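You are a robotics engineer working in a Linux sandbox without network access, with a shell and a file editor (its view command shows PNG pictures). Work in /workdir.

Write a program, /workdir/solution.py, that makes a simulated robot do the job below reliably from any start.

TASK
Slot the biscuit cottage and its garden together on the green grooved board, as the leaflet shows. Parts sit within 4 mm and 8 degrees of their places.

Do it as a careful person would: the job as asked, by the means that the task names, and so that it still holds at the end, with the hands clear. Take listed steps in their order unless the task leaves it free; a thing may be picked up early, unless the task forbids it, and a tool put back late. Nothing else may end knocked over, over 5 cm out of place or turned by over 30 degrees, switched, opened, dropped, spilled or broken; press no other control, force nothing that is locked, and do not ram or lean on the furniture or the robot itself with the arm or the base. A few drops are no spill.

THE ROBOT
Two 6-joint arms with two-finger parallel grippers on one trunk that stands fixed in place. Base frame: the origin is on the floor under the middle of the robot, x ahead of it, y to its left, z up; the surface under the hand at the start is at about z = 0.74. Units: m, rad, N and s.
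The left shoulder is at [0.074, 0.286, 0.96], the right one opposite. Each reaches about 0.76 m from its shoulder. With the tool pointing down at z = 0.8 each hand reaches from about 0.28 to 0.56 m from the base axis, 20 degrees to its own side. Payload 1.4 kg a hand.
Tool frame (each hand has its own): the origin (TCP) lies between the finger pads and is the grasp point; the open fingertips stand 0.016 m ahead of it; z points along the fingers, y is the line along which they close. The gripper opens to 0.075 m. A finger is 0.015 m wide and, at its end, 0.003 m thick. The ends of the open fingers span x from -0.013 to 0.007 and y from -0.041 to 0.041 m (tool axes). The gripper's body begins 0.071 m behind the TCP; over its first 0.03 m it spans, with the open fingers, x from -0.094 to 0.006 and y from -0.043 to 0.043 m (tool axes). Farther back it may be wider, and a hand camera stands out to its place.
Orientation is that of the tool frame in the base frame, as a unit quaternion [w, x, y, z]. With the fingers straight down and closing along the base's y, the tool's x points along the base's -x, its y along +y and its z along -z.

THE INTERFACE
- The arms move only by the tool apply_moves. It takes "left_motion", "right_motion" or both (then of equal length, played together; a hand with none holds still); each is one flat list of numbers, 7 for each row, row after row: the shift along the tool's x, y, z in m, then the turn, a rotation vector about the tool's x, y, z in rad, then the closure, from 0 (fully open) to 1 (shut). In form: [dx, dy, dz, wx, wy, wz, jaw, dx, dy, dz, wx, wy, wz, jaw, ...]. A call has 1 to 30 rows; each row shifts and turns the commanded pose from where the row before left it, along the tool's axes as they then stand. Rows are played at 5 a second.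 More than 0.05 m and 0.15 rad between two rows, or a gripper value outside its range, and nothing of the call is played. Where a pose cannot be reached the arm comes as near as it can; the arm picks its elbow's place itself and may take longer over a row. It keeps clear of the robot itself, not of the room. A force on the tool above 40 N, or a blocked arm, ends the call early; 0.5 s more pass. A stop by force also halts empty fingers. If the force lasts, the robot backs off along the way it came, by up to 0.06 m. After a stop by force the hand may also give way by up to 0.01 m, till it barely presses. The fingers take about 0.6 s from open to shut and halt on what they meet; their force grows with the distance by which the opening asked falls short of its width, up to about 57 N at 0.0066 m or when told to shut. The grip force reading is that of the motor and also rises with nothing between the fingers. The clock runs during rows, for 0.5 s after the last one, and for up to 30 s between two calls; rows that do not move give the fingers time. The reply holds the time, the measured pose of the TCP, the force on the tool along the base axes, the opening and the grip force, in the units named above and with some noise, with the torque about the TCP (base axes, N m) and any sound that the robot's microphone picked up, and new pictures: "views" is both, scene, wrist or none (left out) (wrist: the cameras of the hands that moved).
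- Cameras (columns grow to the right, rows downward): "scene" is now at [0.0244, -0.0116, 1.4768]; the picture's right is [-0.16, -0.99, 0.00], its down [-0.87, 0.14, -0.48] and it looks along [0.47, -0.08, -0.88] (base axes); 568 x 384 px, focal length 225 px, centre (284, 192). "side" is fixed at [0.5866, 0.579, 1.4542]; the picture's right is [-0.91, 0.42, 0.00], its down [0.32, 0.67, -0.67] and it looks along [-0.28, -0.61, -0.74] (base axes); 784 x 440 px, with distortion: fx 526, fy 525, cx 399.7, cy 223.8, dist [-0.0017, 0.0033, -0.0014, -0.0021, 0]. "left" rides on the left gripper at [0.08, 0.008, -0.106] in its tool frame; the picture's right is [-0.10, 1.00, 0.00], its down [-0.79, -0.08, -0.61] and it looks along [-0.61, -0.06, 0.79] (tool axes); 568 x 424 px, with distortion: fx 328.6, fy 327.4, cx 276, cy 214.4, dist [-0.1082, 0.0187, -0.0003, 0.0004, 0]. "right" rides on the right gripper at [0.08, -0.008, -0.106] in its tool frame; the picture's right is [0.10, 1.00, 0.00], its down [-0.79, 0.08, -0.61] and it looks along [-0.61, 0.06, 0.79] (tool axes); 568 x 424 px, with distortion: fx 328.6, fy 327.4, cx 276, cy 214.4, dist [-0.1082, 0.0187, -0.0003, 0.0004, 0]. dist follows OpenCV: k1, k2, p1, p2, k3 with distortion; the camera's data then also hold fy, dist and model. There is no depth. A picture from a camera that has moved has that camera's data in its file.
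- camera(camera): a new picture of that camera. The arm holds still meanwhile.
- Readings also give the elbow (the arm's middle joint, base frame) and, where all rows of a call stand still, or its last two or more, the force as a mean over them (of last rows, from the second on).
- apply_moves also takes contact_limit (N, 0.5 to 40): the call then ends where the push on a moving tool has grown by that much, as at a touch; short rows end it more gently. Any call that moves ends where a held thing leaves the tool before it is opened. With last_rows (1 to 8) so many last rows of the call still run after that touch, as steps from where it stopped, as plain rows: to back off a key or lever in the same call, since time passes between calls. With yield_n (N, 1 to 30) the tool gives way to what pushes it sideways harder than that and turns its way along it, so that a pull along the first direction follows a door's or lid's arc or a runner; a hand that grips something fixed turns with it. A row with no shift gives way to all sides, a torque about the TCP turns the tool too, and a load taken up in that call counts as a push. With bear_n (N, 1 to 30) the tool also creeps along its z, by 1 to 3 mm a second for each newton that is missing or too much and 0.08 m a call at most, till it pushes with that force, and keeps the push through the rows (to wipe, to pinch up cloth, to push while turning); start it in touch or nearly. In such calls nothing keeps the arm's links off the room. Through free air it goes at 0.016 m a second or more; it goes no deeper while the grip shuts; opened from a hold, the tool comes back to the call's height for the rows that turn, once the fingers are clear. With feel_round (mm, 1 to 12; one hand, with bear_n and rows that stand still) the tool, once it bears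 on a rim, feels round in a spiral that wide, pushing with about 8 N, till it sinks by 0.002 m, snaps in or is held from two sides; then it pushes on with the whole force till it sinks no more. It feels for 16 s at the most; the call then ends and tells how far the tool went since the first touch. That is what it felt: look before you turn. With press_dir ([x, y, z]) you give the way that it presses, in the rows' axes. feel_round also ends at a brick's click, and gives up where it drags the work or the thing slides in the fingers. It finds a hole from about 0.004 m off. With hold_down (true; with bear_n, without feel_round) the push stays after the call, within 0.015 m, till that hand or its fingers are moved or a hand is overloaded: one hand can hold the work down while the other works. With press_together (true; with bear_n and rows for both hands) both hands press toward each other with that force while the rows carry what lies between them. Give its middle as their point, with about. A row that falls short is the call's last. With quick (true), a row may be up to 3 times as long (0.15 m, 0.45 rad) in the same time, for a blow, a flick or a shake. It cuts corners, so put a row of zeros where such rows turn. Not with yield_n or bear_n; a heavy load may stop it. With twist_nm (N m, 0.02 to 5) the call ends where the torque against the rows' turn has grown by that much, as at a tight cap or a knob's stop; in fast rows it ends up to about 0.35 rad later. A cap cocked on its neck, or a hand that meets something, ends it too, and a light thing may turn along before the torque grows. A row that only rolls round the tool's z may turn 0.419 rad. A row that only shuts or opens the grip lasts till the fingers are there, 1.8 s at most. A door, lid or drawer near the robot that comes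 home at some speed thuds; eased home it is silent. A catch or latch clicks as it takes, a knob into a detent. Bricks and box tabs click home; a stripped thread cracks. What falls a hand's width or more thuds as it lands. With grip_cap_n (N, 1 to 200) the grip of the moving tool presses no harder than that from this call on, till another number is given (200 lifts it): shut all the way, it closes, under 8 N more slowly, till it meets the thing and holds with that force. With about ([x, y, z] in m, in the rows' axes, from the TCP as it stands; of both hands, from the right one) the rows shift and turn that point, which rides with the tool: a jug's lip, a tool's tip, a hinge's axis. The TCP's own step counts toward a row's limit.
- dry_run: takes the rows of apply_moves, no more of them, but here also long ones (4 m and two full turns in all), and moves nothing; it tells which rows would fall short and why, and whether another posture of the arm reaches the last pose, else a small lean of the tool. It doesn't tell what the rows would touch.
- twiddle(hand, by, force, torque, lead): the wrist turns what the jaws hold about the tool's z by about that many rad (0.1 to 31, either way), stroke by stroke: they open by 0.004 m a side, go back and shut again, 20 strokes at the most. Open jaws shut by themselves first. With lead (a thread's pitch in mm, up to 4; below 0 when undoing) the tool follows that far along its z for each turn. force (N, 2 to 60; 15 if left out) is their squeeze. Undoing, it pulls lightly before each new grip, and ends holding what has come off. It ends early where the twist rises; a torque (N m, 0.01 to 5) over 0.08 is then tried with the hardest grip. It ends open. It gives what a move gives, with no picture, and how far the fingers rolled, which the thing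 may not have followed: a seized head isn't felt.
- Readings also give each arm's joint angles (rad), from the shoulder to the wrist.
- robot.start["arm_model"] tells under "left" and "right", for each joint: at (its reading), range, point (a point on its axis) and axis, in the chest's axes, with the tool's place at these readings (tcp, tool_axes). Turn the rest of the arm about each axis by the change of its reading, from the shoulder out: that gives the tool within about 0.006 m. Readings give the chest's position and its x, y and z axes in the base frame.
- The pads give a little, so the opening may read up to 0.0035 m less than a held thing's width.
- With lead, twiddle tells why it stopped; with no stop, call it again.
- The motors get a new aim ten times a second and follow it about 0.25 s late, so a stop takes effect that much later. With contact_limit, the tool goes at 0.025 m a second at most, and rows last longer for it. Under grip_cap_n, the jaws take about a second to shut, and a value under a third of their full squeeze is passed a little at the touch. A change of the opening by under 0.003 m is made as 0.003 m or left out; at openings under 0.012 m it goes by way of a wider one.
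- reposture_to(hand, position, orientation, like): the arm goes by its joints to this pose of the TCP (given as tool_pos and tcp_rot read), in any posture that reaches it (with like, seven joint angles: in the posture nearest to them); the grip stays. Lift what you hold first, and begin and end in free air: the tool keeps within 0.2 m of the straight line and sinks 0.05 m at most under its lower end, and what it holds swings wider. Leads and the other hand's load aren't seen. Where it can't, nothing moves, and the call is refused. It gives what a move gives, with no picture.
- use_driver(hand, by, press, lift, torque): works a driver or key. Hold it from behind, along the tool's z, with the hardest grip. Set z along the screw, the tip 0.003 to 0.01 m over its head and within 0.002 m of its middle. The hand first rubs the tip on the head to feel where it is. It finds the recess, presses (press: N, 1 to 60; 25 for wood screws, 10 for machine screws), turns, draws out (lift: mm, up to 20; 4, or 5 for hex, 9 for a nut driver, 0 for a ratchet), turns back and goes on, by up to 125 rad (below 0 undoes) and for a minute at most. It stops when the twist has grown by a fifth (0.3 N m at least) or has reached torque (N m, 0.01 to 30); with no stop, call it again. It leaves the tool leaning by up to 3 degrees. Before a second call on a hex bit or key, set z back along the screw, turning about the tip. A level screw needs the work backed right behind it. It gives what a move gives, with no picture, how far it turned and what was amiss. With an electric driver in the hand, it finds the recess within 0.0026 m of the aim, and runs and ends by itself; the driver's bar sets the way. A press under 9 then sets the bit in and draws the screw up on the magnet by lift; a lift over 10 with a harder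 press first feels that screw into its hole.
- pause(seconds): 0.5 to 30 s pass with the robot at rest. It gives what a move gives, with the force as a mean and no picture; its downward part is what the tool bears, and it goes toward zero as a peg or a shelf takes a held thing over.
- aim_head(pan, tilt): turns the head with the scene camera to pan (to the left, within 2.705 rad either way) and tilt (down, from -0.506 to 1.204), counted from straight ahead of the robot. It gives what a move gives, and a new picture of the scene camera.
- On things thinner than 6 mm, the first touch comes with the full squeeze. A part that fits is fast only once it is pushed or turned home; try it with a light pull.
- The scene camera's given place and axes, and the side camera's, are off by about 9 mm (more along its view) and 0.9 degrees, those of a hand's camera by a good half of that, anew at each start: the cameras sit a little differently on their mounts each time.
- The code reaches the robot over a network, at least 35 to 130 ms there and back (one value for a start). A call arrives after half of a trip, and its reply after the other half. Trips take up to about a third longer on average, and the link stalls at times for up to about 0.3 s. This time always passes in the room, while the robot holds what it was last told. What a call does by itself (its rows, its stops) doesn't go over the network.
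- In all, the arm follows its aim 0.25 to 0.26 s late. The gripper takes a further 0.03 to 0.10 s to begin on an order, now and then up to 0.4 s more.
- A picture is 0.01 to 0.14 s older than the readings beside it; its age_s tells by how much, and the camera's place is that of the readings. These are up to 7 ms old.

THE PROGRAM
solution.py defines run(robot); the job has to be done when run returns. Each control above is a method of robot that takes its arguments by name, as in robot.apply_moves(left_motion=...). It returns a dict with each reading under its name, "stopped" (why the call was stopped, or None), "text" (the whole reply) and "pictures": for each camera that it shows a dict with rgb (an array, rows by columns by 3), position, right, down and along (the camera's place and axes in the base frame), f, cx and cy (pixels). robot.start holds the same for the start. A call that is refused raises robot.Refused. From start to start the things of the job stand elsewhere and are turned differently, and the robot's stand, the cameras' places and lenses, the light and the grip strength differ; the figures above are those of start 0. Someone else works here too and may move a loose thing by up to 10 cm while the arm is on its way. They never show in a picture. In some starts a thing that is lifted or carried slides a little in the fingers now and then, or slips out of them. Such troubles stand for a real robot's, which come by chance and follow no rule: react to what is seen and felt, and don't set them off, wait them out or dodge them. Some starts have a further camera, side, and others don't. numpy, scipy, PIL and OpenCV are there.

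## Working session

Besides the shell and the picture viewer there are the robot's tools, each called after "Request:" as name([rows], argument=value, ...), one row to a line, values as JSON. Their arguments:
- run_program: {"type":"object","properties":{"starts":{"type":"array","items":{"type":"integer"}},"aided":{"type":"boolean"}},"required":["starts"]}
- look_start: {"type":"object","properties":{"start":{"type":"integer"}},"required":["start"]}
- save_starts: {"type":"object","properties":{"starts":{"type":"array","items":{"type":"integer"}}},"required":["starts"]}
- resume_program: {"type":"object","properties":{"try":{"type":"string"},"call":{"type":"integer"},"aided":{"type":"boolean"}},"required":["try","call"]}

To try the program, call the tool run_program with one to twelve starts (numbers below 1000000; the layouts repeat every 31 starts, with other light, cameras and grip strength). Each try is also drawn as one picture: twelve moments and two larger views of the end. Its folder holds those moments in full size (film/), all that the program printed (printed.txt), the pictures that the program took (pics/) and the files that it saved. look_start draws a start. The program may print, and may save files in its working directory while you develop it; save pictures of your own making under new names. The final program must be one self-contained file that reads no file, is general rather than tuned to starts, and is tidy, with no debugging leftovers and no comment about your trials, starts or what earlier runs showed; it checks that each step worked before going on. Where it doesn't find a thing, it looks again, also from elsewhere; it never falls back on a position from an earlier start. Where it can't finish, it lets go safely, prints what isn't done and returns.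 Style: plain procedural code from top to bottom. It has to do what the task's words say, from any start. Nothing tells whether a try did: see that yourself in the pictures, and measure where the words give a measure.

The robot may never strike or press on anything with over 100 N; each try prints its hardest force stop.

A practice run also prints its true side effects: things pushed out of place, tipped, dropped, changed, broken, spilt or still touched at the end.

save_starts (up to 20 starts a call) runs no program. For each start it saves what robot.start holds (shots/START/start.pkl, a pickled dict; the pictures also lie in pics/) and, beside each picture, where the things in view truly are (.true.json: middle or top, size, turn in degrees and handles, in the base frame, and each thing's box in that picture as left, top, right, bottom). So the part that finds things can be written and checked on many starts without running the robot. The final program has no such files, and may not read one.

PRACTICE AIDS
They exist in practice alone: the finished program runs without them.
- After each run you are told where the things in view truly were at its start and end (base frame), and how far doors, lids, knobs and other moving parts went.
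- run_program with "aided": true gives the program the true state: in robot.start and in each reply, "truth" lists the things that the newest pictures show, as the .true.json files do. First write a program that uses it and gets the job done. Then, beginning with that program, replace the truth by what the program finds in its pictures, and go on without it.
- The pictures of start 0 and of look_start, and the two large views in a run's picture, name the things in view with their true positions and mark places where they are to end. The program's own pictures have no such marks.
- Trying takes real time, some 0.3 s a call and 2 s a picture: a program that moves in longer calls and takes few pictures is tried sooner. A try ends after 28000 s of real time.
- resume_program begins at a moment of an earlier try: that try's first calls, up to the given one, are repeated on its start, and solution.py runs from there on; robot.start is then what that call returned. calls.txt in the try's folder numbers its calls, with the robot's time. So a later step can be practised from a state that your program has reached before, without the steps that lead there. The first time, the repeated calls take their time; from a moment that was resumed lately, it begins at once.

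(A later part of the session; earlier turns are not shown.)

Request:
run_program(starts=[94,95,97,102,107,110], aided=true)

```text
start 94: the program ran to its end; ended at 952 s after 353 calls; force stops 0; side effects: none; picture: runs/057_start94/film.png
truly, at the start (base frame, m): grooved board middle [0.421, 0.026, 0.747], turned 5.0 degrees; wall biscuit middle [0.493, 0.27, 0.778], turned -102.0 degrees; wall biscuit middle [0.452, 0.279, 0.778], turned -102.0 degrees; gable biscuit middle [0.575, 0.253, 0.807], turned -102.0 degrees; gable biscuit middle [0.534, 0.262, 0.807], turned -102.0 degrees; cleft tree biscuit middle [0.509, -0.353, 0.784], turned -93.0 degrees; pointed tree biscuit middle [0.558, -0.264, 0.793], turned -93.0 degrees; frog biscuit middle [0.513, -0.262, 0.775], turned -93.0 degrees; toadstool biscuit middle [0.464, -0.351, 0.772], turned -93.0 degrees; fence biscuit middle [0.419, -0.349, 0.767], turned -93.0 degrees; fence biscuit middle [0.423, -0.257, 0.767], turned -93.0 degrees; fence biscuit middle [0.374, -0.347, 0.767], turned -93.0 degrees; fence biscuit middle [0.378, -0.255, 0.767], turned -93.0 degrees; gate biscuit middle [0.468, -0.259, 0.771], turned -93.0 degrees; roof biscuit middle [0.359, 0.244, 0.744], turned -85.0 degrees; roof biscuit middle [0.263, 0.27, 0.744], turned -91.0 degrees
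truly, at the end (base frame, m): grooved board middle [0.421, 0.011, 0.747], turned 2.0 degrees; wall biscuit middle [0.493, 0.27, 0.778], turned -102.0 degrees; wall biscuit middle [0.433, 0.049, 0.755], turned -89.0 degrees; gable biscuit middle [0.575, 0.253, 0.807], turned -102.0 degrees; gable biscuit middle [0.534, 0.262, 0.807], turned -102.0 degrees; cleft tree biscuit middle [0.501, 0.068, 0.781], turned 2.0 degrees; pointed tree biscuit middle [0.555, -0.265, 0.793], turned -93.0 degrees; frog biscuit middle [0.51, -0.262, 0.775], turned -94.0 degrees; toadstool biscuit middle [0.459, -0.353, 0.772], turned -94.0 degrees; fence biscuit middle [0.415, -0.349, 0.767], turned -94.0 degrees; fence biscuit middle [0.42, -0.257, 0.767], turned -94.0 degrees; fence biscuit middle [0.37, -0.346, 0.767], turned -94.0 degrees; fence biscuit middle [0.375, -0.254, 0.767], turned -94.0 degrees; gate biscuit middle [0.465, -0.26, 0.771], turned -94.0 degrees; roof biscuit middle [0.359, 0.244, 0.744], turned -85.0 degrees; roof biscuit middle [0.263, 0.27, 0.744], turned -91.0 degrees

start 95: the program ran to its end; ended at 310 s after 128 calls; force stops 0; side effects: none; picture: runs/057_start95/film.png
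truly, at the start (base frame, m): grooved board middle [0.424, -0.014, 0.747], turned -94.0 degrees; wall biscuit middle [0.487, 0.223, 0.778], turned -89.0 degrees; wall biscuit middle [0.445, 0.223, 0.778], turned -89.0 degrees; gable biscuit middle [0.571, 0.225, 0.807], turned -89.0 degrees; gable biscuit middle [0.529, 0.224, 0.807], turned -89.0 degrees; cleft tree biscuit middle [0.515, -0.322, 0.784], turned -89.0 degrees; pointed tree biscuit middle [0.558, -0.229, 0.793], turned -89.0 degrees; frog biscuit middle [0.513, -0.23, 0.775], turned -89.0 degrees; toadstool biscuit middle [0.47, -0.323, 0.772], turned -89.0 degrees; fence biscuit middle [0.425, -0.324, 0.767], turned -89.0 degrees; fence biscuit middle [0.423, -0.232, 0.767], turned -89.0 degrees; fence biscuit middle [0.38, -0.325, 0.767], turned -89.0 degrees; fence biscuit middle [0.378, -0.233, 0.767], turned -89.0 degrees; gate biscuit middle [0.468, -0.231, 0.771], turned -89.0 degrees; roof biscuit middle [0.366, 0.224, 0.744], turned -100.0 degrees; roof biscuit middle [0.252, 0.252, 0.744], turned -93.0 degrees
truly, at the end (base frame, m): grooved board middle [0.424, -0.014, 0.747], turned -94.0 degrees; wall biscuit middle [0.487, 0.223, 0.778], turned -89.0 degrees; wall biscuit middle [0.421, 0.222, 0.758], turned -89.0 degrees; gable biscuit middle [0.571, 0.225, 0.807], turned -89.0 degrees; gable biscuit middle [0.529, 0.224, 0.807], turned -89.0 degrees; cleft tree biscuit middle [0.473, -0.1, 0.781], turned -94.0 degrees; pointed tree biscuit middle [0.558, -0.229, 0.793], turned -89.0 degrees; frog biscuit middle [0.513, -0.23, 0.775], turned -89.0 degrees; toadstool biscuit middle [0.47, -0.323, 0.772], turned -89.0 degrees; fence biscuit middle [0.425, -0.324, 0.767], turned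 -89.0 degrees; fence biscuit middle [0.423, -0.232, 0.767], turned -89.0 degrees; fence biscuit middle [0.38, -0.325, 0.767], turned -89.0 degrees; fence biscuit middle [0.378, -0.233, 0.767], turned -89.0 degrees; gate biscuit middle [0.468, -0.231, 0.771], turned -89.0 degrees; roof biscuit middle [0.366, 0.224, 0.744], turned -100.0 degrees; roof biscuit middle [0.252, 0.252, 0.744], turned -93.0 degrees

start 97: the program ran to its end; ended at 386 s after 154 calls; force stops 0; side effects: none; picture: runs/057_start97/film.png
truly, at the start (base frame, m): grooved board middle [0.517, -0.008, 0.747], turned -91.0 degrees; wall biscuit middle [0.599, 0.257, 0.778], turned -94.0 degrees; wall biscuit middle [0.557, 0.26, 0.778], turned -94.0 degrees; gable biscuit middle [0.683, 0.251, 0.807], turned -94.0 degrees; gable biscuit middle [0.641, 0.254, 0.807], turned -94.0 degrees; cleft tree biscuit middle [0.564, -0.339, 0.784], turned -80.0 degrees; pointed tree biscuit middle [0.592, -0.24, 0.793], turned -80.0 degrees; frog biscuit middle [0.548, -0.248, 0.775], turned -80.0 degrees; toadstool biscuit middle [0.519, -0.346, 0.772], turned -80.0 degrees; fence biscuit middle [0.475, -0.354, 0.767], turned -80.0 degrees; fence biscuit middle [0.459, -0.263, 0.767], turned -80.0 degrees; fence biscuit middle [0.431, -0.362, 0.767], turned -80.0 degrees; fence biscuit middle [0.415, -0.271, 0.767], turned -80.0 degrees; gate biscuit middle [0.503, -0.256, 0.771], turned -80.0 degrees; roof biscuit middle [0.469, 0.242, 0.744], turned -83.0 degrees; roof biscuit middle [0.377, 0.213, 0.744], turned -92.0 degrees
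truly, at the end (base frame, m): grooved board middle [0.517, -0.008, 0.747], turned -91.0 degrees; wall biscuit middle [0.598, 0.257, 0.778], turned -94.0 degrees; wall biscuit middle [0.561, -0.022, 0.756], turned -167.0 degrees; gable biscuit middle [0.682, 0.251, 0.807], turned -94.0 degrees; gable biscuit middle [0.64, 0.254, 0.807], turned -94.0 degrees; cleft tree biscuit middle [0.571, -0.091, 0.781], turned -91.0 degrees; pointed tree biscuit middle [0.592, -0.24, 0.793], turned -80.0 degrees; frog biscuit middle [0.548, -0.248, 0.775], turned -80.0 degrees; toadstool biscuit middle [0.519, -0.346, 0.772], turned -80.0 degrees; fence biscuit middle [0.475, -0.354, 0.767], turned -80.0 degrees; fence biscuit middle [0.459, -0.263, 0.767], turned -80.0 degrees; fence biscuit middle [0.431, -0.362, 0.767], turned -80.0 degrees; fence biscuit middle [0.415, -0.271, 0.767], turned -80.0 degrees; gate biscuit middle [0.503, -0.256, 0.771], turned -80.0 degrees; roof biscuit middle [0.469, 0.242, 0.744], turned -83.0 degrees; roof biscuit middle [0.377, 0.213, 0.744], turned -92.0 degrees

start 102: the program ran to its end; ended at 192 s after 64 calls; force stops 0; side effects: none; picture: runs/057_start102/film.png
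truly, at the start (base frame, m): grooved board middle [0.454, 0.017, 0.747], turned 7.0 degrees; wall biscuit middle [0.543, 0.256, 0.778], turned -100.0 degrees; wall biscuit middle [0.502, 0.264, 0.778], turned -100.0 degrees; gable biscuit middle [0.626, 0.241, 0.807], turned -100.0 degrees; gable biscuit middle [0.585, 0.248, 0.807], turned -100.0 degrees; cleft tree biscuit middle [0.57, -0.34, 0.784], turned -77.0 degrees; pointed tree biscuit middle [0.594, -0.24, 0.793], turned -77.0 degrees; frog biscuit middle [0.55, -0.25, 0.775], turned -77.0 degrees; toadstool biscuit middle [0.526, -0.349, 0.772], turned -77.0 degrees; fence biscuit middle [0.482, -0.359, 0.767], turned -77.0 degrees; fence biscuit middle [0.462, -0.269, 0.767], turned -77.0 degrees; fence biscuit middle [0.438, -0.369, 0.767], turned -77.0 degrees; fence biscuit middle [0.418, -0.279, 0.767], turned -77.0 degrees; gate biscuit middle [0.506, -0.26, 0.771], turned -77.0 degrees; roof biscuit middle [0.421, 0.218, 0.744], turned -95.0 degrees; roof biscuit middle [0.318, 0.258, 0.744], turned -77.0 degrees
truly, at the end (base frame, m): grooved board middle [0.454, 0.017, 0.747], turned 7.0 degrees; wall biscuit middle [0.543, 0.256, 0.778], turned -100.0 degrees; wall biscuit middle [0.502, 0.264, 0.778], turned -100.0 degrees; gable biscuit middle [0.626, 0.241, 0.807], turned -100.0 degrees; gable biscuit middle [0.585, 0.248, 0.807], turned -100.0 degrees; cleft tree biscuit middle [0.634, -0.143, 0.744], turned -18.0 degrees; pointed tree biscuit middle [0.594, -0.24, 0.793], turned -77.0 degrees; frog biscuit middle [0.55, -0.25, 0.775], turned -77.0 degrees; toadstool biscuit middle [0.526, -0.349, 0.772], turned -77.0 degrees; fence biscuit middle [0.482, -0.359, 0.767], turned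 -77.0 degrees; fence biscuit middle [0.462, -0.27, 0.767], turned -77.0 degrees; fence biscuit middle [0.438, -0.369, 0.767], turned -77.0 degrees; fence biscuit middle [0.418, -0.279, 0.767], turned -77.0 degrees; gate biscuit middle [0.506, -0.26, 0.771], turned -77.0 degrees; roof biscuit middle [0.421, 0.218, 0.744], turned -95.0 degrees; roof biscuit middle [0.318, 0.258, 0.744], turned -77.0 degrees

start 107: the program ran to its end; ended at 304 s after 116 calls; force stops 0; side effects: none; picture: runs/057_start107/film.png
truly, at the start (base frame, m): grooved board middle [0.456, -0.052, 0.747], turned -98.0 degrees; wall biscuit middle [0.519, 0.203, 0.778], turned -89.0 degrees; wall biscuit middle [0.477, 0.203, 0.778], turned -89.0 degrees; gable biscuit middle [0.603, 0.204, 0.807], turned -89.0 degrees; gable biscuit middle [0.561, 0.204, 0.807], turned -89.0 degrees; cleft tree biscuit middle [0.537, -0.375, 0.784], turned -92.0 degrees; pointed tree biscuit middle [0.584, -0.284, 0.793], turned -92.0 degrees; frog biscuit middle [0.539, -0.283, 0.775], turned -92.0 degrees; toadstool biscuit middle [0.492, -0.374, 0.772], turned -92.0 degrees; fence biscuit middle [0.447, -0.372, 0.767], turned -92.0 degrees; fence biscuit middle [0.449, -0.28, 0.767], turned -92.0 degrees; fence biscuit middle [0.402, -0.371, 0.767], turned -92.0 degrees; fence biscuit middle [0.404, -0.279, 0.767], turned -92.0 degrees; gate biscuit middle [0.494, -0.282, 0.771], turned -92.0 degrees; roof biscuit middle [0.406, 0.202, 0.744], turned -96.0 degrees; roof biscuit middle [0.307, 0.192, 0.744], turned -83.0 degrees
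truly, at the end (base frame, m): grooved board middle [0.456, -0.052, 0.747], turned -98.0 degrees; wall biscuit middle [0.519, 0.203, 0.778], turned -89.0 degrees; wall biscuit middle [0.477, 0.203, 0.778], turned -89.0 degrees; gable biscuit middle [0.603, 0.204, 0.807], turned -89.0 degrees; gable biscuit middle [0.561, 0.204, 0.807], turned -89.0 degrees; cleft tree biscuit middle [0.455, -0.129, 0.754], turned -87.0 degrees; pointed tree biscuit middle [0.584, -0.284, 0.793], turned -92.0 degrees; frog biscuit middle [0.539, -0.283, 0.775], turned -92.0 degrees; toadstool biscuit middle [0.492, -0.374, 0.772], turned -92.0 degrees; fence biscuit middle [0.447, -0.372, 0.767], turned -92.0 degrees; fence biscuit middle [0.45, -0.28, 0.767], turned -92.0 degrees; fence biscuit middle [0.402, -0.371, 0.767], turned -92.0 degrees; fence biscuit middle [0.405, -0.279, 0.767], turned -92.0 degrees; gate biscuit middle [0.494, -0.282, 0.771], turned -92.0 degrees; roof biscuit middle [0.406, 0.202, 0.744], turned -96.0 degrees; roof biscuit middle [0.307, 0.192, 0.744], turned -83.0 degrees

start 110: the program ran to its end; ended at 464 s after 169 calls; force stops 0; side effects: none; picture: runs/057_start110/film.png
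truly, at the start (base frame, m): grooved board middle [0.481, 0.004, 0.747], turned -92.0 degrees; wall biscuit middle [0.603, 0.276, 0.778], turned -92.0 degrees; wall biscuit middle [0.561, 0.277, 0.778], turned -92.0 degrees; gable biscuit middle [0.687, 0.273, 0.807], turned -92.0 degrees; gable biscuit middle [0.645, 0.274, 0.807], turned -92.0 degrees; cleft tree biscuit middle [0.594, -0.346, 0.784], turned -99.0 degrees; pointed tree biscuit middle [0.653, -0.262, 0.793], turned -99.0 degrees; frog biscuit middle [0.608, -0.255, 0.775], turned -99.0 degrees; toadstool biscuit middle [0.549, -0.339, 0.772], turned -99.0 degrees; fence biscuit middle [0.505, -0.332, 0.767], turned -99.0 degrees; fence biscuit middle [0.519, -0.241, 0.767], turned -99.0 degrees; fence biscuit middle [0.46, -0.325, 0.767], turned -99.0 degrees; fence biscuit middle [0.475, -0.234, 0.767], turned -99.0 degrees; gate biscuit middle [0.564, -0.248, 0.771], turned -99.0 degrees; roof biscuit middle [0.474, 0.274, 0.744], turned -89.0 degrees; roof biscuit middle [0.363, 0.286, 0.744], turned -74.0 degrees
truly, at the end (base frame, m): grooved board middle [0.481, 0.004, 0.747], turned -92.0 degrees; wall biscuit middle [0.603, 0.276, 0.778], turned -92.0 degrees; wall biscuit middle [0.593, 0.118, 0.749], turned -25.0 degrees; gable biscuit middle [0.687, 0.273, 0.807], turned -92.0 degrees; gable biscuit middle [0.645, 0.274, 0.807], turned -92.0 degrees; cleft tree biscuit middle [0.533, -0.08, 0.781], turned -92.0 degrees; pointed tree biscuit middle [0.653, -0.262, 0.793], turned -99.0 degrees; frog biscuit middle [0.608, -0.255, 0.775], turned -99.0 degrees; toadstool biscuit middle [0.549, -0.339, 0.772], turned -99.0 degrees; fence biscuit middle [0.505, -0.332, 0.767], turned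 -99.0 degrees; fence biscuit middle [0.519, -0.241, 0.767], turned -99.0 degrees; fence biscuit middle [0.46, -0.325, 0.767], turned -99.0 degrees; fence biscuit middle [0.475, -0.234, 0.767], turned -99.0 degrees; gate biscuit middle [0.564, -0.248, 0.771], turned -99.0 degrees; roof biscuit middle [0.474, 0.274, 0.744], turned -89.0 degrees; roof biscuit middle [0.363, 0.286, 0.744], turned -74.0 degrees
```

```bash
cd /workdir; cat > dr.sh <<'E'
#!/bin/bash
for d in /workdir/runs/$1_*; do echo "== $(basename $d)"; grep -E "DROP|FAILED|sought|likely|tumbled|TAKE|RAKE|!!|set False|took False|Error" $d/dev.txt | sed -n '/DROP/,$p' | sed 's/np.float64//g;s/  */ /g;s/array//g;s/\.0\([,)]\)/\1/g' | cut -c1-120; done
E
chmod +x dr.sh; ./dr.sh 057
```

```text
== 057_start102
 151 DROP ['cleft tree 8'] [ 592. -204. 869.] call 55
 153 set False cleft tree 8 misfit [313. 53.8] pre call 57 t 164.7
 163 sought True cleft tree 8 [ 622. -179. 744.]
 174 FAILED cleft tree
== 057_start107
 135 DROP ['cleft tree 8'] [ 503. -125. 798.] call 51
 137 set False cleft tree 8 misfit [53. 0.4] pre call 53 t 135.1
 189 likely []
 189 tumbled False cleft tree 8 [400. 0. 36.] tilt 0 (([ 455., -129., 754.]), 95)
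 213 likely []
 213 tumbled False cleft tree 8 [400. 0. 36.] tilt 0 (([ 455., -129., 754.]), 95)
 227 likely []
 227 tumbled False cleft tree 8 [400. 0. 36.] tilt 0 (([ 455., -129., 754.]), 95)
 262 sought False cleft tree 8 [400. 0. 0.]
 262 FAILED cleft tree
== 057_start110
 142 DROP ['cleft tree 8'] [ 565. -341. 850.] call 55
 143 set False cleft tree 8 misfit [286.8 7.2] pre call 57 t 149.3
 163 likely [(0.55, 558, -316, 773, 114), (0.53, 560, -317, 775, 111)]
 182 tumbled False cleft tree 8 [ 559. -321. 773.] tilt 111 (([ 568., -311., 784.]), 0)
 202 likely [(0.36, 560, -311, 779, 8), (0.34, 561, -311, 783, 7)]
 211 tumbled True cleft tree 8 [ 562. -312. 782.] tilt 1 (([ 568., -311., 784.]), 0)
 211 sought True cleft tree 8 [ 562. -313. 746.]
 213 TAKE cleft tree 8 right edge-42 at [-0. -4. 62.] tilt 0 cost 0.4 to board [82. 56.] call 87
 252 TAKE wall 1 left edge-42 at [-0. -4. 61.] tilt 0 cost 0.9 to board [-9. 36.] call 112
 276 DROP ['wall 1'] [542. 116. 828.] call 123
 277 set False wall 1 misfit [92.4 31.8] pre call 125 t 306.6
 299 likely [(1.83, 570, 129, 750, 96), (1.8, 569, 128, 750, 94)]
 315 tumbled True wall 1 [571. 128. 752.] tilt 97 (([575., 126., 753.]), 97)
 315 sought True wall 1 [589. 105. 755.]
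 326 TAKE wall 1 left edge+55 at [ 0. 14. 60.] tilt 0 cost 1.9 to board [-81. 36.] call 140
 349 DROP ['wall 1'] [519. 87. 843.] call 151
 351 set False wall 1 misfit [96.4 19.6] pre call 153 t 388.4
 373 likely [(1.55, 589, 118, 748, 92), (1.51, 586, 120, 750, 92)]
 385 tumbled True wall 1 [588. 121. 747.] tilt 92 (([593., 118., 749.]), 92)
 385 sought True wall 1 [575. 94. 748.]
 415 FAILED wall
== 057_start94
 161 DROP ['cleft tree 8'] [ 511. -362. 830.] call 57
 163 set False cleft tree 8 misfit [453.5 82.3] pre call 59 t 164.9
 205 likely [(1.35, 524, -356, 757, 107), (1.35, 522, -355, 758, 105)]
 216 tumbled True cleft tree 8 [ 528. -355. 758.] tilt 100 (([ 529., -346., 759.]), 100)
 216 sought True cleft tree 8 [ 493. -359. 764.]
 225 TAKE cleft tree 8 right edge-104 at [ -0. -14. 38.] tilt 0 cost 2.1 to None [ 403. -172.] call 83
 244 !! call 91 apply_moves stopped in row 1 (right hand): the held thing left the tool; the commanded pose is now the m
 280 likely [(1.48, 490, -369, 760, 85), (1.36, 491, -367, 762, 99)]
 294 tumbled True cleft tree 8 [ 497. -369. 761.] tilt 90 (([ 499., -363., 761.]), 90)
 294 sought True cleft tree 8 [ 461. -364. 761.]
 294 took False 0.0741 0.1 call 112
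 304 TAKE cleft tree 8 right edge-104 at [ -0. -14. 60.] tilt 0 cost 2.0 to None [ 403. -172.] call 112
 361 TAKE cleft tree 8 right edge+48 at [ 0. 13. 63.] tilt 0 cost 2.6 to board [-72. -92.] call 134
 412 TAKE cleft tree 8 left edge-21 at [-0. -2. 64.] tilt 0 cost 0.1 to board [82. 56.] call 161
 451 TAKE wall 1 left edge-7 at [-0. -1. 63.] tilt 0 cost 0.5 to board [-81. 36.] call 188
 470 DROP ['wall 1'] [342. 50. 790.] call 199
 471 set False wall 1 misfit [44.9 0.4] pre call 201 t 504.0
 533 likely [(1.93, 303, 48, 755, 91), (1.92, 304, 50, 755, 90)]
 547 tumbled True wall 1 [303. 51. 760.] tilt 93 (([303., 52., 758.]), 90)
 547 sought True wall 1 [332. 53. 762.]
 568 TAKE wall 1 right edge+104 at [ 0. 14. 59.] tilt 0 cost 1.9 to None [ 480. -150.] call 234
 631 TAKE wall 1 left edge+41 at [ 0. 13. 64.] tilt 0 cost 3.5 to None [281. 150.] call 262
 691 TAKE wall 1 right edge-21 at [-0. -2. 63.] tilt 0 cost 0.6 to board [-9. 36.] call 298
 711 DROP ['wall 1'] [403. 55. 792.] call 309
 712 set False wall 1 misfit [47.8 1.1] pre call 311 t 777.3
 769 likely [(1.92, 432, 61, 755, 96), (1.92, 433, 55, 758, 89)]
 800 tumbled True wall 1 [431. 59. 757.] tilt 90 (([431., 62., 758.]), 90)
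 800 sought True wall 1 [401. 58. 757.]
 821 TAKE wall 1 left edge-118 at [ -0. -17. 61.] tilt 0 cost 3.7 to None [ 471. -129.] call 340
 855 took False 0.0748 0.1 call 352
 873 FAILED wall
== 057_start95
 150 DROP ['cleft tree 8'] [ 519. -325. 812.] call 55
 152 set False cleft tree 8 misfit [237.4 5.2] pre call 57 t 166.3
 158 TAKE cleft tree 8 right edge-35 at [-0. -3. 63.] tilt 0 cost 0.3 to board [82. 56.] call 62
 204 TAKE wall 1 left edge-21 at [-0. -2. 63.] tilt 0 cost 0.6 to board [-9. 36.] call 98
 223 DROP ['wall 1'] [448. 220. 859.] call 111
 225 set False wall 1 misfit [196.5 85.1] pre call 113 t 238.5
 242 likely [(1.9, 425, 222, 758, 88), (1.82, 420, 218, 755, 103)]
 255 tumbled True wall 1 [423. 220. 758.] tilt 80 (([421., 222., 758.]), 101)
 255 sought True wall 1 [393. 220. 753.]
 292 FAILED wall
== 057_start97
 129 DROP ['cleft tree 8'] [ 565. -131. 882.] call 50
 131 set False cleft tree 8 misfit [143.1 1.6] pre call 52 t 138.3
 157 likely [(0.41, 563, -116, 774, 5), (0.38, 563, -117, 772, 6)]
 169 tumbled True cleft tree 8 [ 562. -116. 782.] tilt 1 (([ 555., -116., 781.]), 0)
 169 sought True cleft tree 8 [ 562. -116. 746.]
 177 TAKE cleft tree 8 right edge-49 at [-0. -5. 62.] tilt 0 cost 0.6 to board [82. 56.] call 68
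 233 TAKE wall 1 left edge-49 at [-0. -5. 61.] tilt 0 cost 1.1 to board [-9. 36.] call 111
 254 DROP ['wall 1'] [558. 3. 778.] call 122
 255 set False wall 1 misfit [30.1 0.4] pre call 124 t 272.6
 311 likely [(1.76, 569, -24, 753, 103), (1.66, 572, -24, 753, 103)]
 325 tumbled True wall 1 [568. -24. 755.] tilt 98 (([561., -22., 756.]), 99)
 325 sought True wall 1 [561. 5. 759.]
 348 FAILED wall
```

```bash
cd /workdir; python3 - <<'E'
import glob,re
n=0
for d in sorted(glob.glob('runs/0[2-5]*')):
    try: T=open(d+'/dev.txt').read().split('\n')
    except: continue
    takes=sum('took True' in l for l in T)
    if any('DROP' in l for l in T) or takes<8: continue
    n+=1;cur=None;ev=[]
    for i,l in enumerate(T):
        if 'TAKE' in l: cur=l.split('TAKE ')[1].split(' at ')[0];took=False
        if 'took True' in l: took=True
        if 'left the tool' in l: ev.append(('OUT' if took else 'out@pick',cur))
        m=re.search(r'pic \d+ \w+ +(\D+\d+) ([\d.]+) rel ([\d.]+) own \[(.*?)\] \[(.*?)\]',l)
        if m and cur and took and cur.startswith(m[1]) and float(m[2])>.6:
            a=[float(x) for x in m[4].split()];b=[float(x) for x in m[5].split()]
            if max(map(abs,a))>5 or max(map(abs,b))>8: ev.append(('slid',cur.split(' left')[0].split(' right')[0],round(max(a,key=abs)),round(max(b,key=abs))))
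    print(d[5:],takes,ev)
print(n)
E
```

```text
030_start39 17 [('slid', 'cleft tree 8', 8, 7)]
030_start56 12 [('OUT', 'gumdrop 2 right edge+0'), ('slid', 'gumdrop 2', -18, 0)]
030_start9 17 [('out@pick', 'fence 1 right face-56')]
035_start42 18 [('slid', 'fence 2', -2, 9)]
035_start43 9 []
035_start49 9 []
035_start52 18 [('out@pick', 'gate 5 right face+0'), ('out@pick', 'fence 4 right face+0')]
035_start53 12 []
035_start57 12 []
035_start59 17 [('out@pick', 'gate 5 right face+0'), ('out@pick', 'fence 3 right face+0')]
035_start60 11 []
037_start31 15 [('slid', 'cleft tree 8', 7, 6), ('slid', 'fence 1', 6, 0), ('slid', 'fence 1', -7, -12)]
037_start50 17 [('slid', 'gate 5', -3, -12), ('out@pick', 'fence 1 left face-49'), ('slid', 'fence 1', -9, -2)]
037_start74 19 [('slid', 'cleft tree 8', 25, 23), ('slid', 'gable 4', -6, 3), ('slid', 'gate 5', -2, -9), ('out@pick', 'fence 1 left face-49'), ('out@pick', 'fence 1 left face-49'), ('out@pick', 'fence 1 left face-49'), ('out@pick', 'fence 3 right face-28')]
037_start80 17 [('slid', 'gate 5', -3, -10), ('slid', 'gate 5', 5, 11), ('slid', 'gate 5', -1, -9), ('slid', 'fence 3', 2, 12), ('slid', 'fence 3', 1, 14)]
037_start84 17 []
037_start87 18 [('slid', 'gate 5', -10, -12)]
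037_start88 8 [('slid', 'wall 1', -10, -17), ('OUT', 'roof 1 left edge-42'), ('slid', 'roof 1', 11, 1)]
037_start91 18 []
053_start103 11 []
053_start104 18 []
053_start105 18 [('out@pick', 'roof 2 left edge-42'), ('slid', 'gate 5', 8, 7), ('slid', 'gate 5', -4, -11), ('slid', 'gate 5', -6, -10), ('slid', 'gate 5', -4, -9), ('slid', 'fence 3', -6, 0), ('slid', 'fence 3', 2, -20)]
053_start110 18 [('slid', 'gable 4', -6, -3), ('OUT', 'roof 1 left edge-7')]
053_start113 18 [('slid', 'fence 3', -1, -14), ('slid', 'fence 3', 2, 15), ('slid', 'fence 3', -8, -7)]
053_start116 18 [('slid', 'roof 2', -2, 8), ('slid', 'gumdrop 2', 5, 2)]
053_start117 17 []
055_start118 18 [('slid', 'pointed tree 9', 6, 3), ('slid', 'gate 5', -4, -8)]
055_start119 17 [('slid', 'fence 4', 7, 10), ('slid', 'fence 1', 1, -11)]
055_start120 18 [('out@pick', 'pointed tree 9 right edge-28'), ('slid', 'pointed tree 9', 10, -1)]
055_start121 17 []
055_start122 18 []
055_start123 17 [('slid', 'gable 3', 5, -3)]
055_start124 17 []
055_start125 18 [('OUT', 'roof 1 left edge+0')]
34
```

```bash
cd /workdir && ls && wc -l src/*.py && cat mk.sh && cat sol_dev.py && cat sm.sh && ls runs | tail -20
```

```text
__pycache__
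armcal.pkl
armcal.py
armcal2.py
boardba.py
boardfit.py
brief.py
core.py
core_old.py
dev2.py
dev3.py
devlib.py
devrun.py
devw.py
dr.sh
e1.py
e2.py
ed.py
fake.py
fallback1.py
fing0.py
kin.py
kinfit.py
layout.json
lib0.py
mk.sh
mkdrop.py
pics
pl.sh
plantest.py
rackba.py
reach0.py
rect0.py
rect1.py
res.py
runs
shots
sm.sh
sol_dev.py
sol_drop.py
solution.py
src
src_old
src_v1
src_v2
src_v3
src_v4
src_v5
src_v6
src_v7
src_v8
start0
t.py
t2.py
v
    59 src/a_head.py
   152 src/b_solids.py
    73 src/c_shapes.py
    84 src/d_arm.py
   169 src/e_vision.py
   201 src/f_world.py
   355 src/g_plan.py
   199 src/h_move.py
   360 src/i_look.py
   405 src/j_job.py
    86 src/k_run.py
  2143 total
#!/bin/bash
# builds the self-contained solution.py
python3 - <<'PY'
import glob
parts=[open(f).read().strip('\n') for f in sorted(glob.glob('/workdir/src/*.py'))]
open('/workdir/solution.py','w').write('\n\n\n'.join(parts)+'\n')
PY
python3 -m pyflakes /workdir/solution.py 2>/dev/null; python3 -c "import ast;ast.parse(open('/workdir/solution.py').read())" && wc /workdir/solution.py
import sys; sys.path.insert(0,'/workdir')
import devrun,core
def run(robot): devrun.main(robot,core.run)
#!/bin/bash
for d in /workdir/runs/$1_*; do echo "== $(basename $d)"; grep -E "END|DROP|worst|FAILED|SEEK|sought|survey False|RAKE|!!|set False|took False|Error" $d/dev.txt | sed 's/np.float64//g;s/  */ /g' | cut -c1-130 | head -${2:-14}; done
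053_start117
054_start109
055_start118
055_start119
055_start120
055_start121
055_start122
055_start123
055_start124
055_start125
056_start100
056_start101
056_start106
056_start99
057_start102
057_start107
057_start110
057_start94
057_start95
057_start97
```

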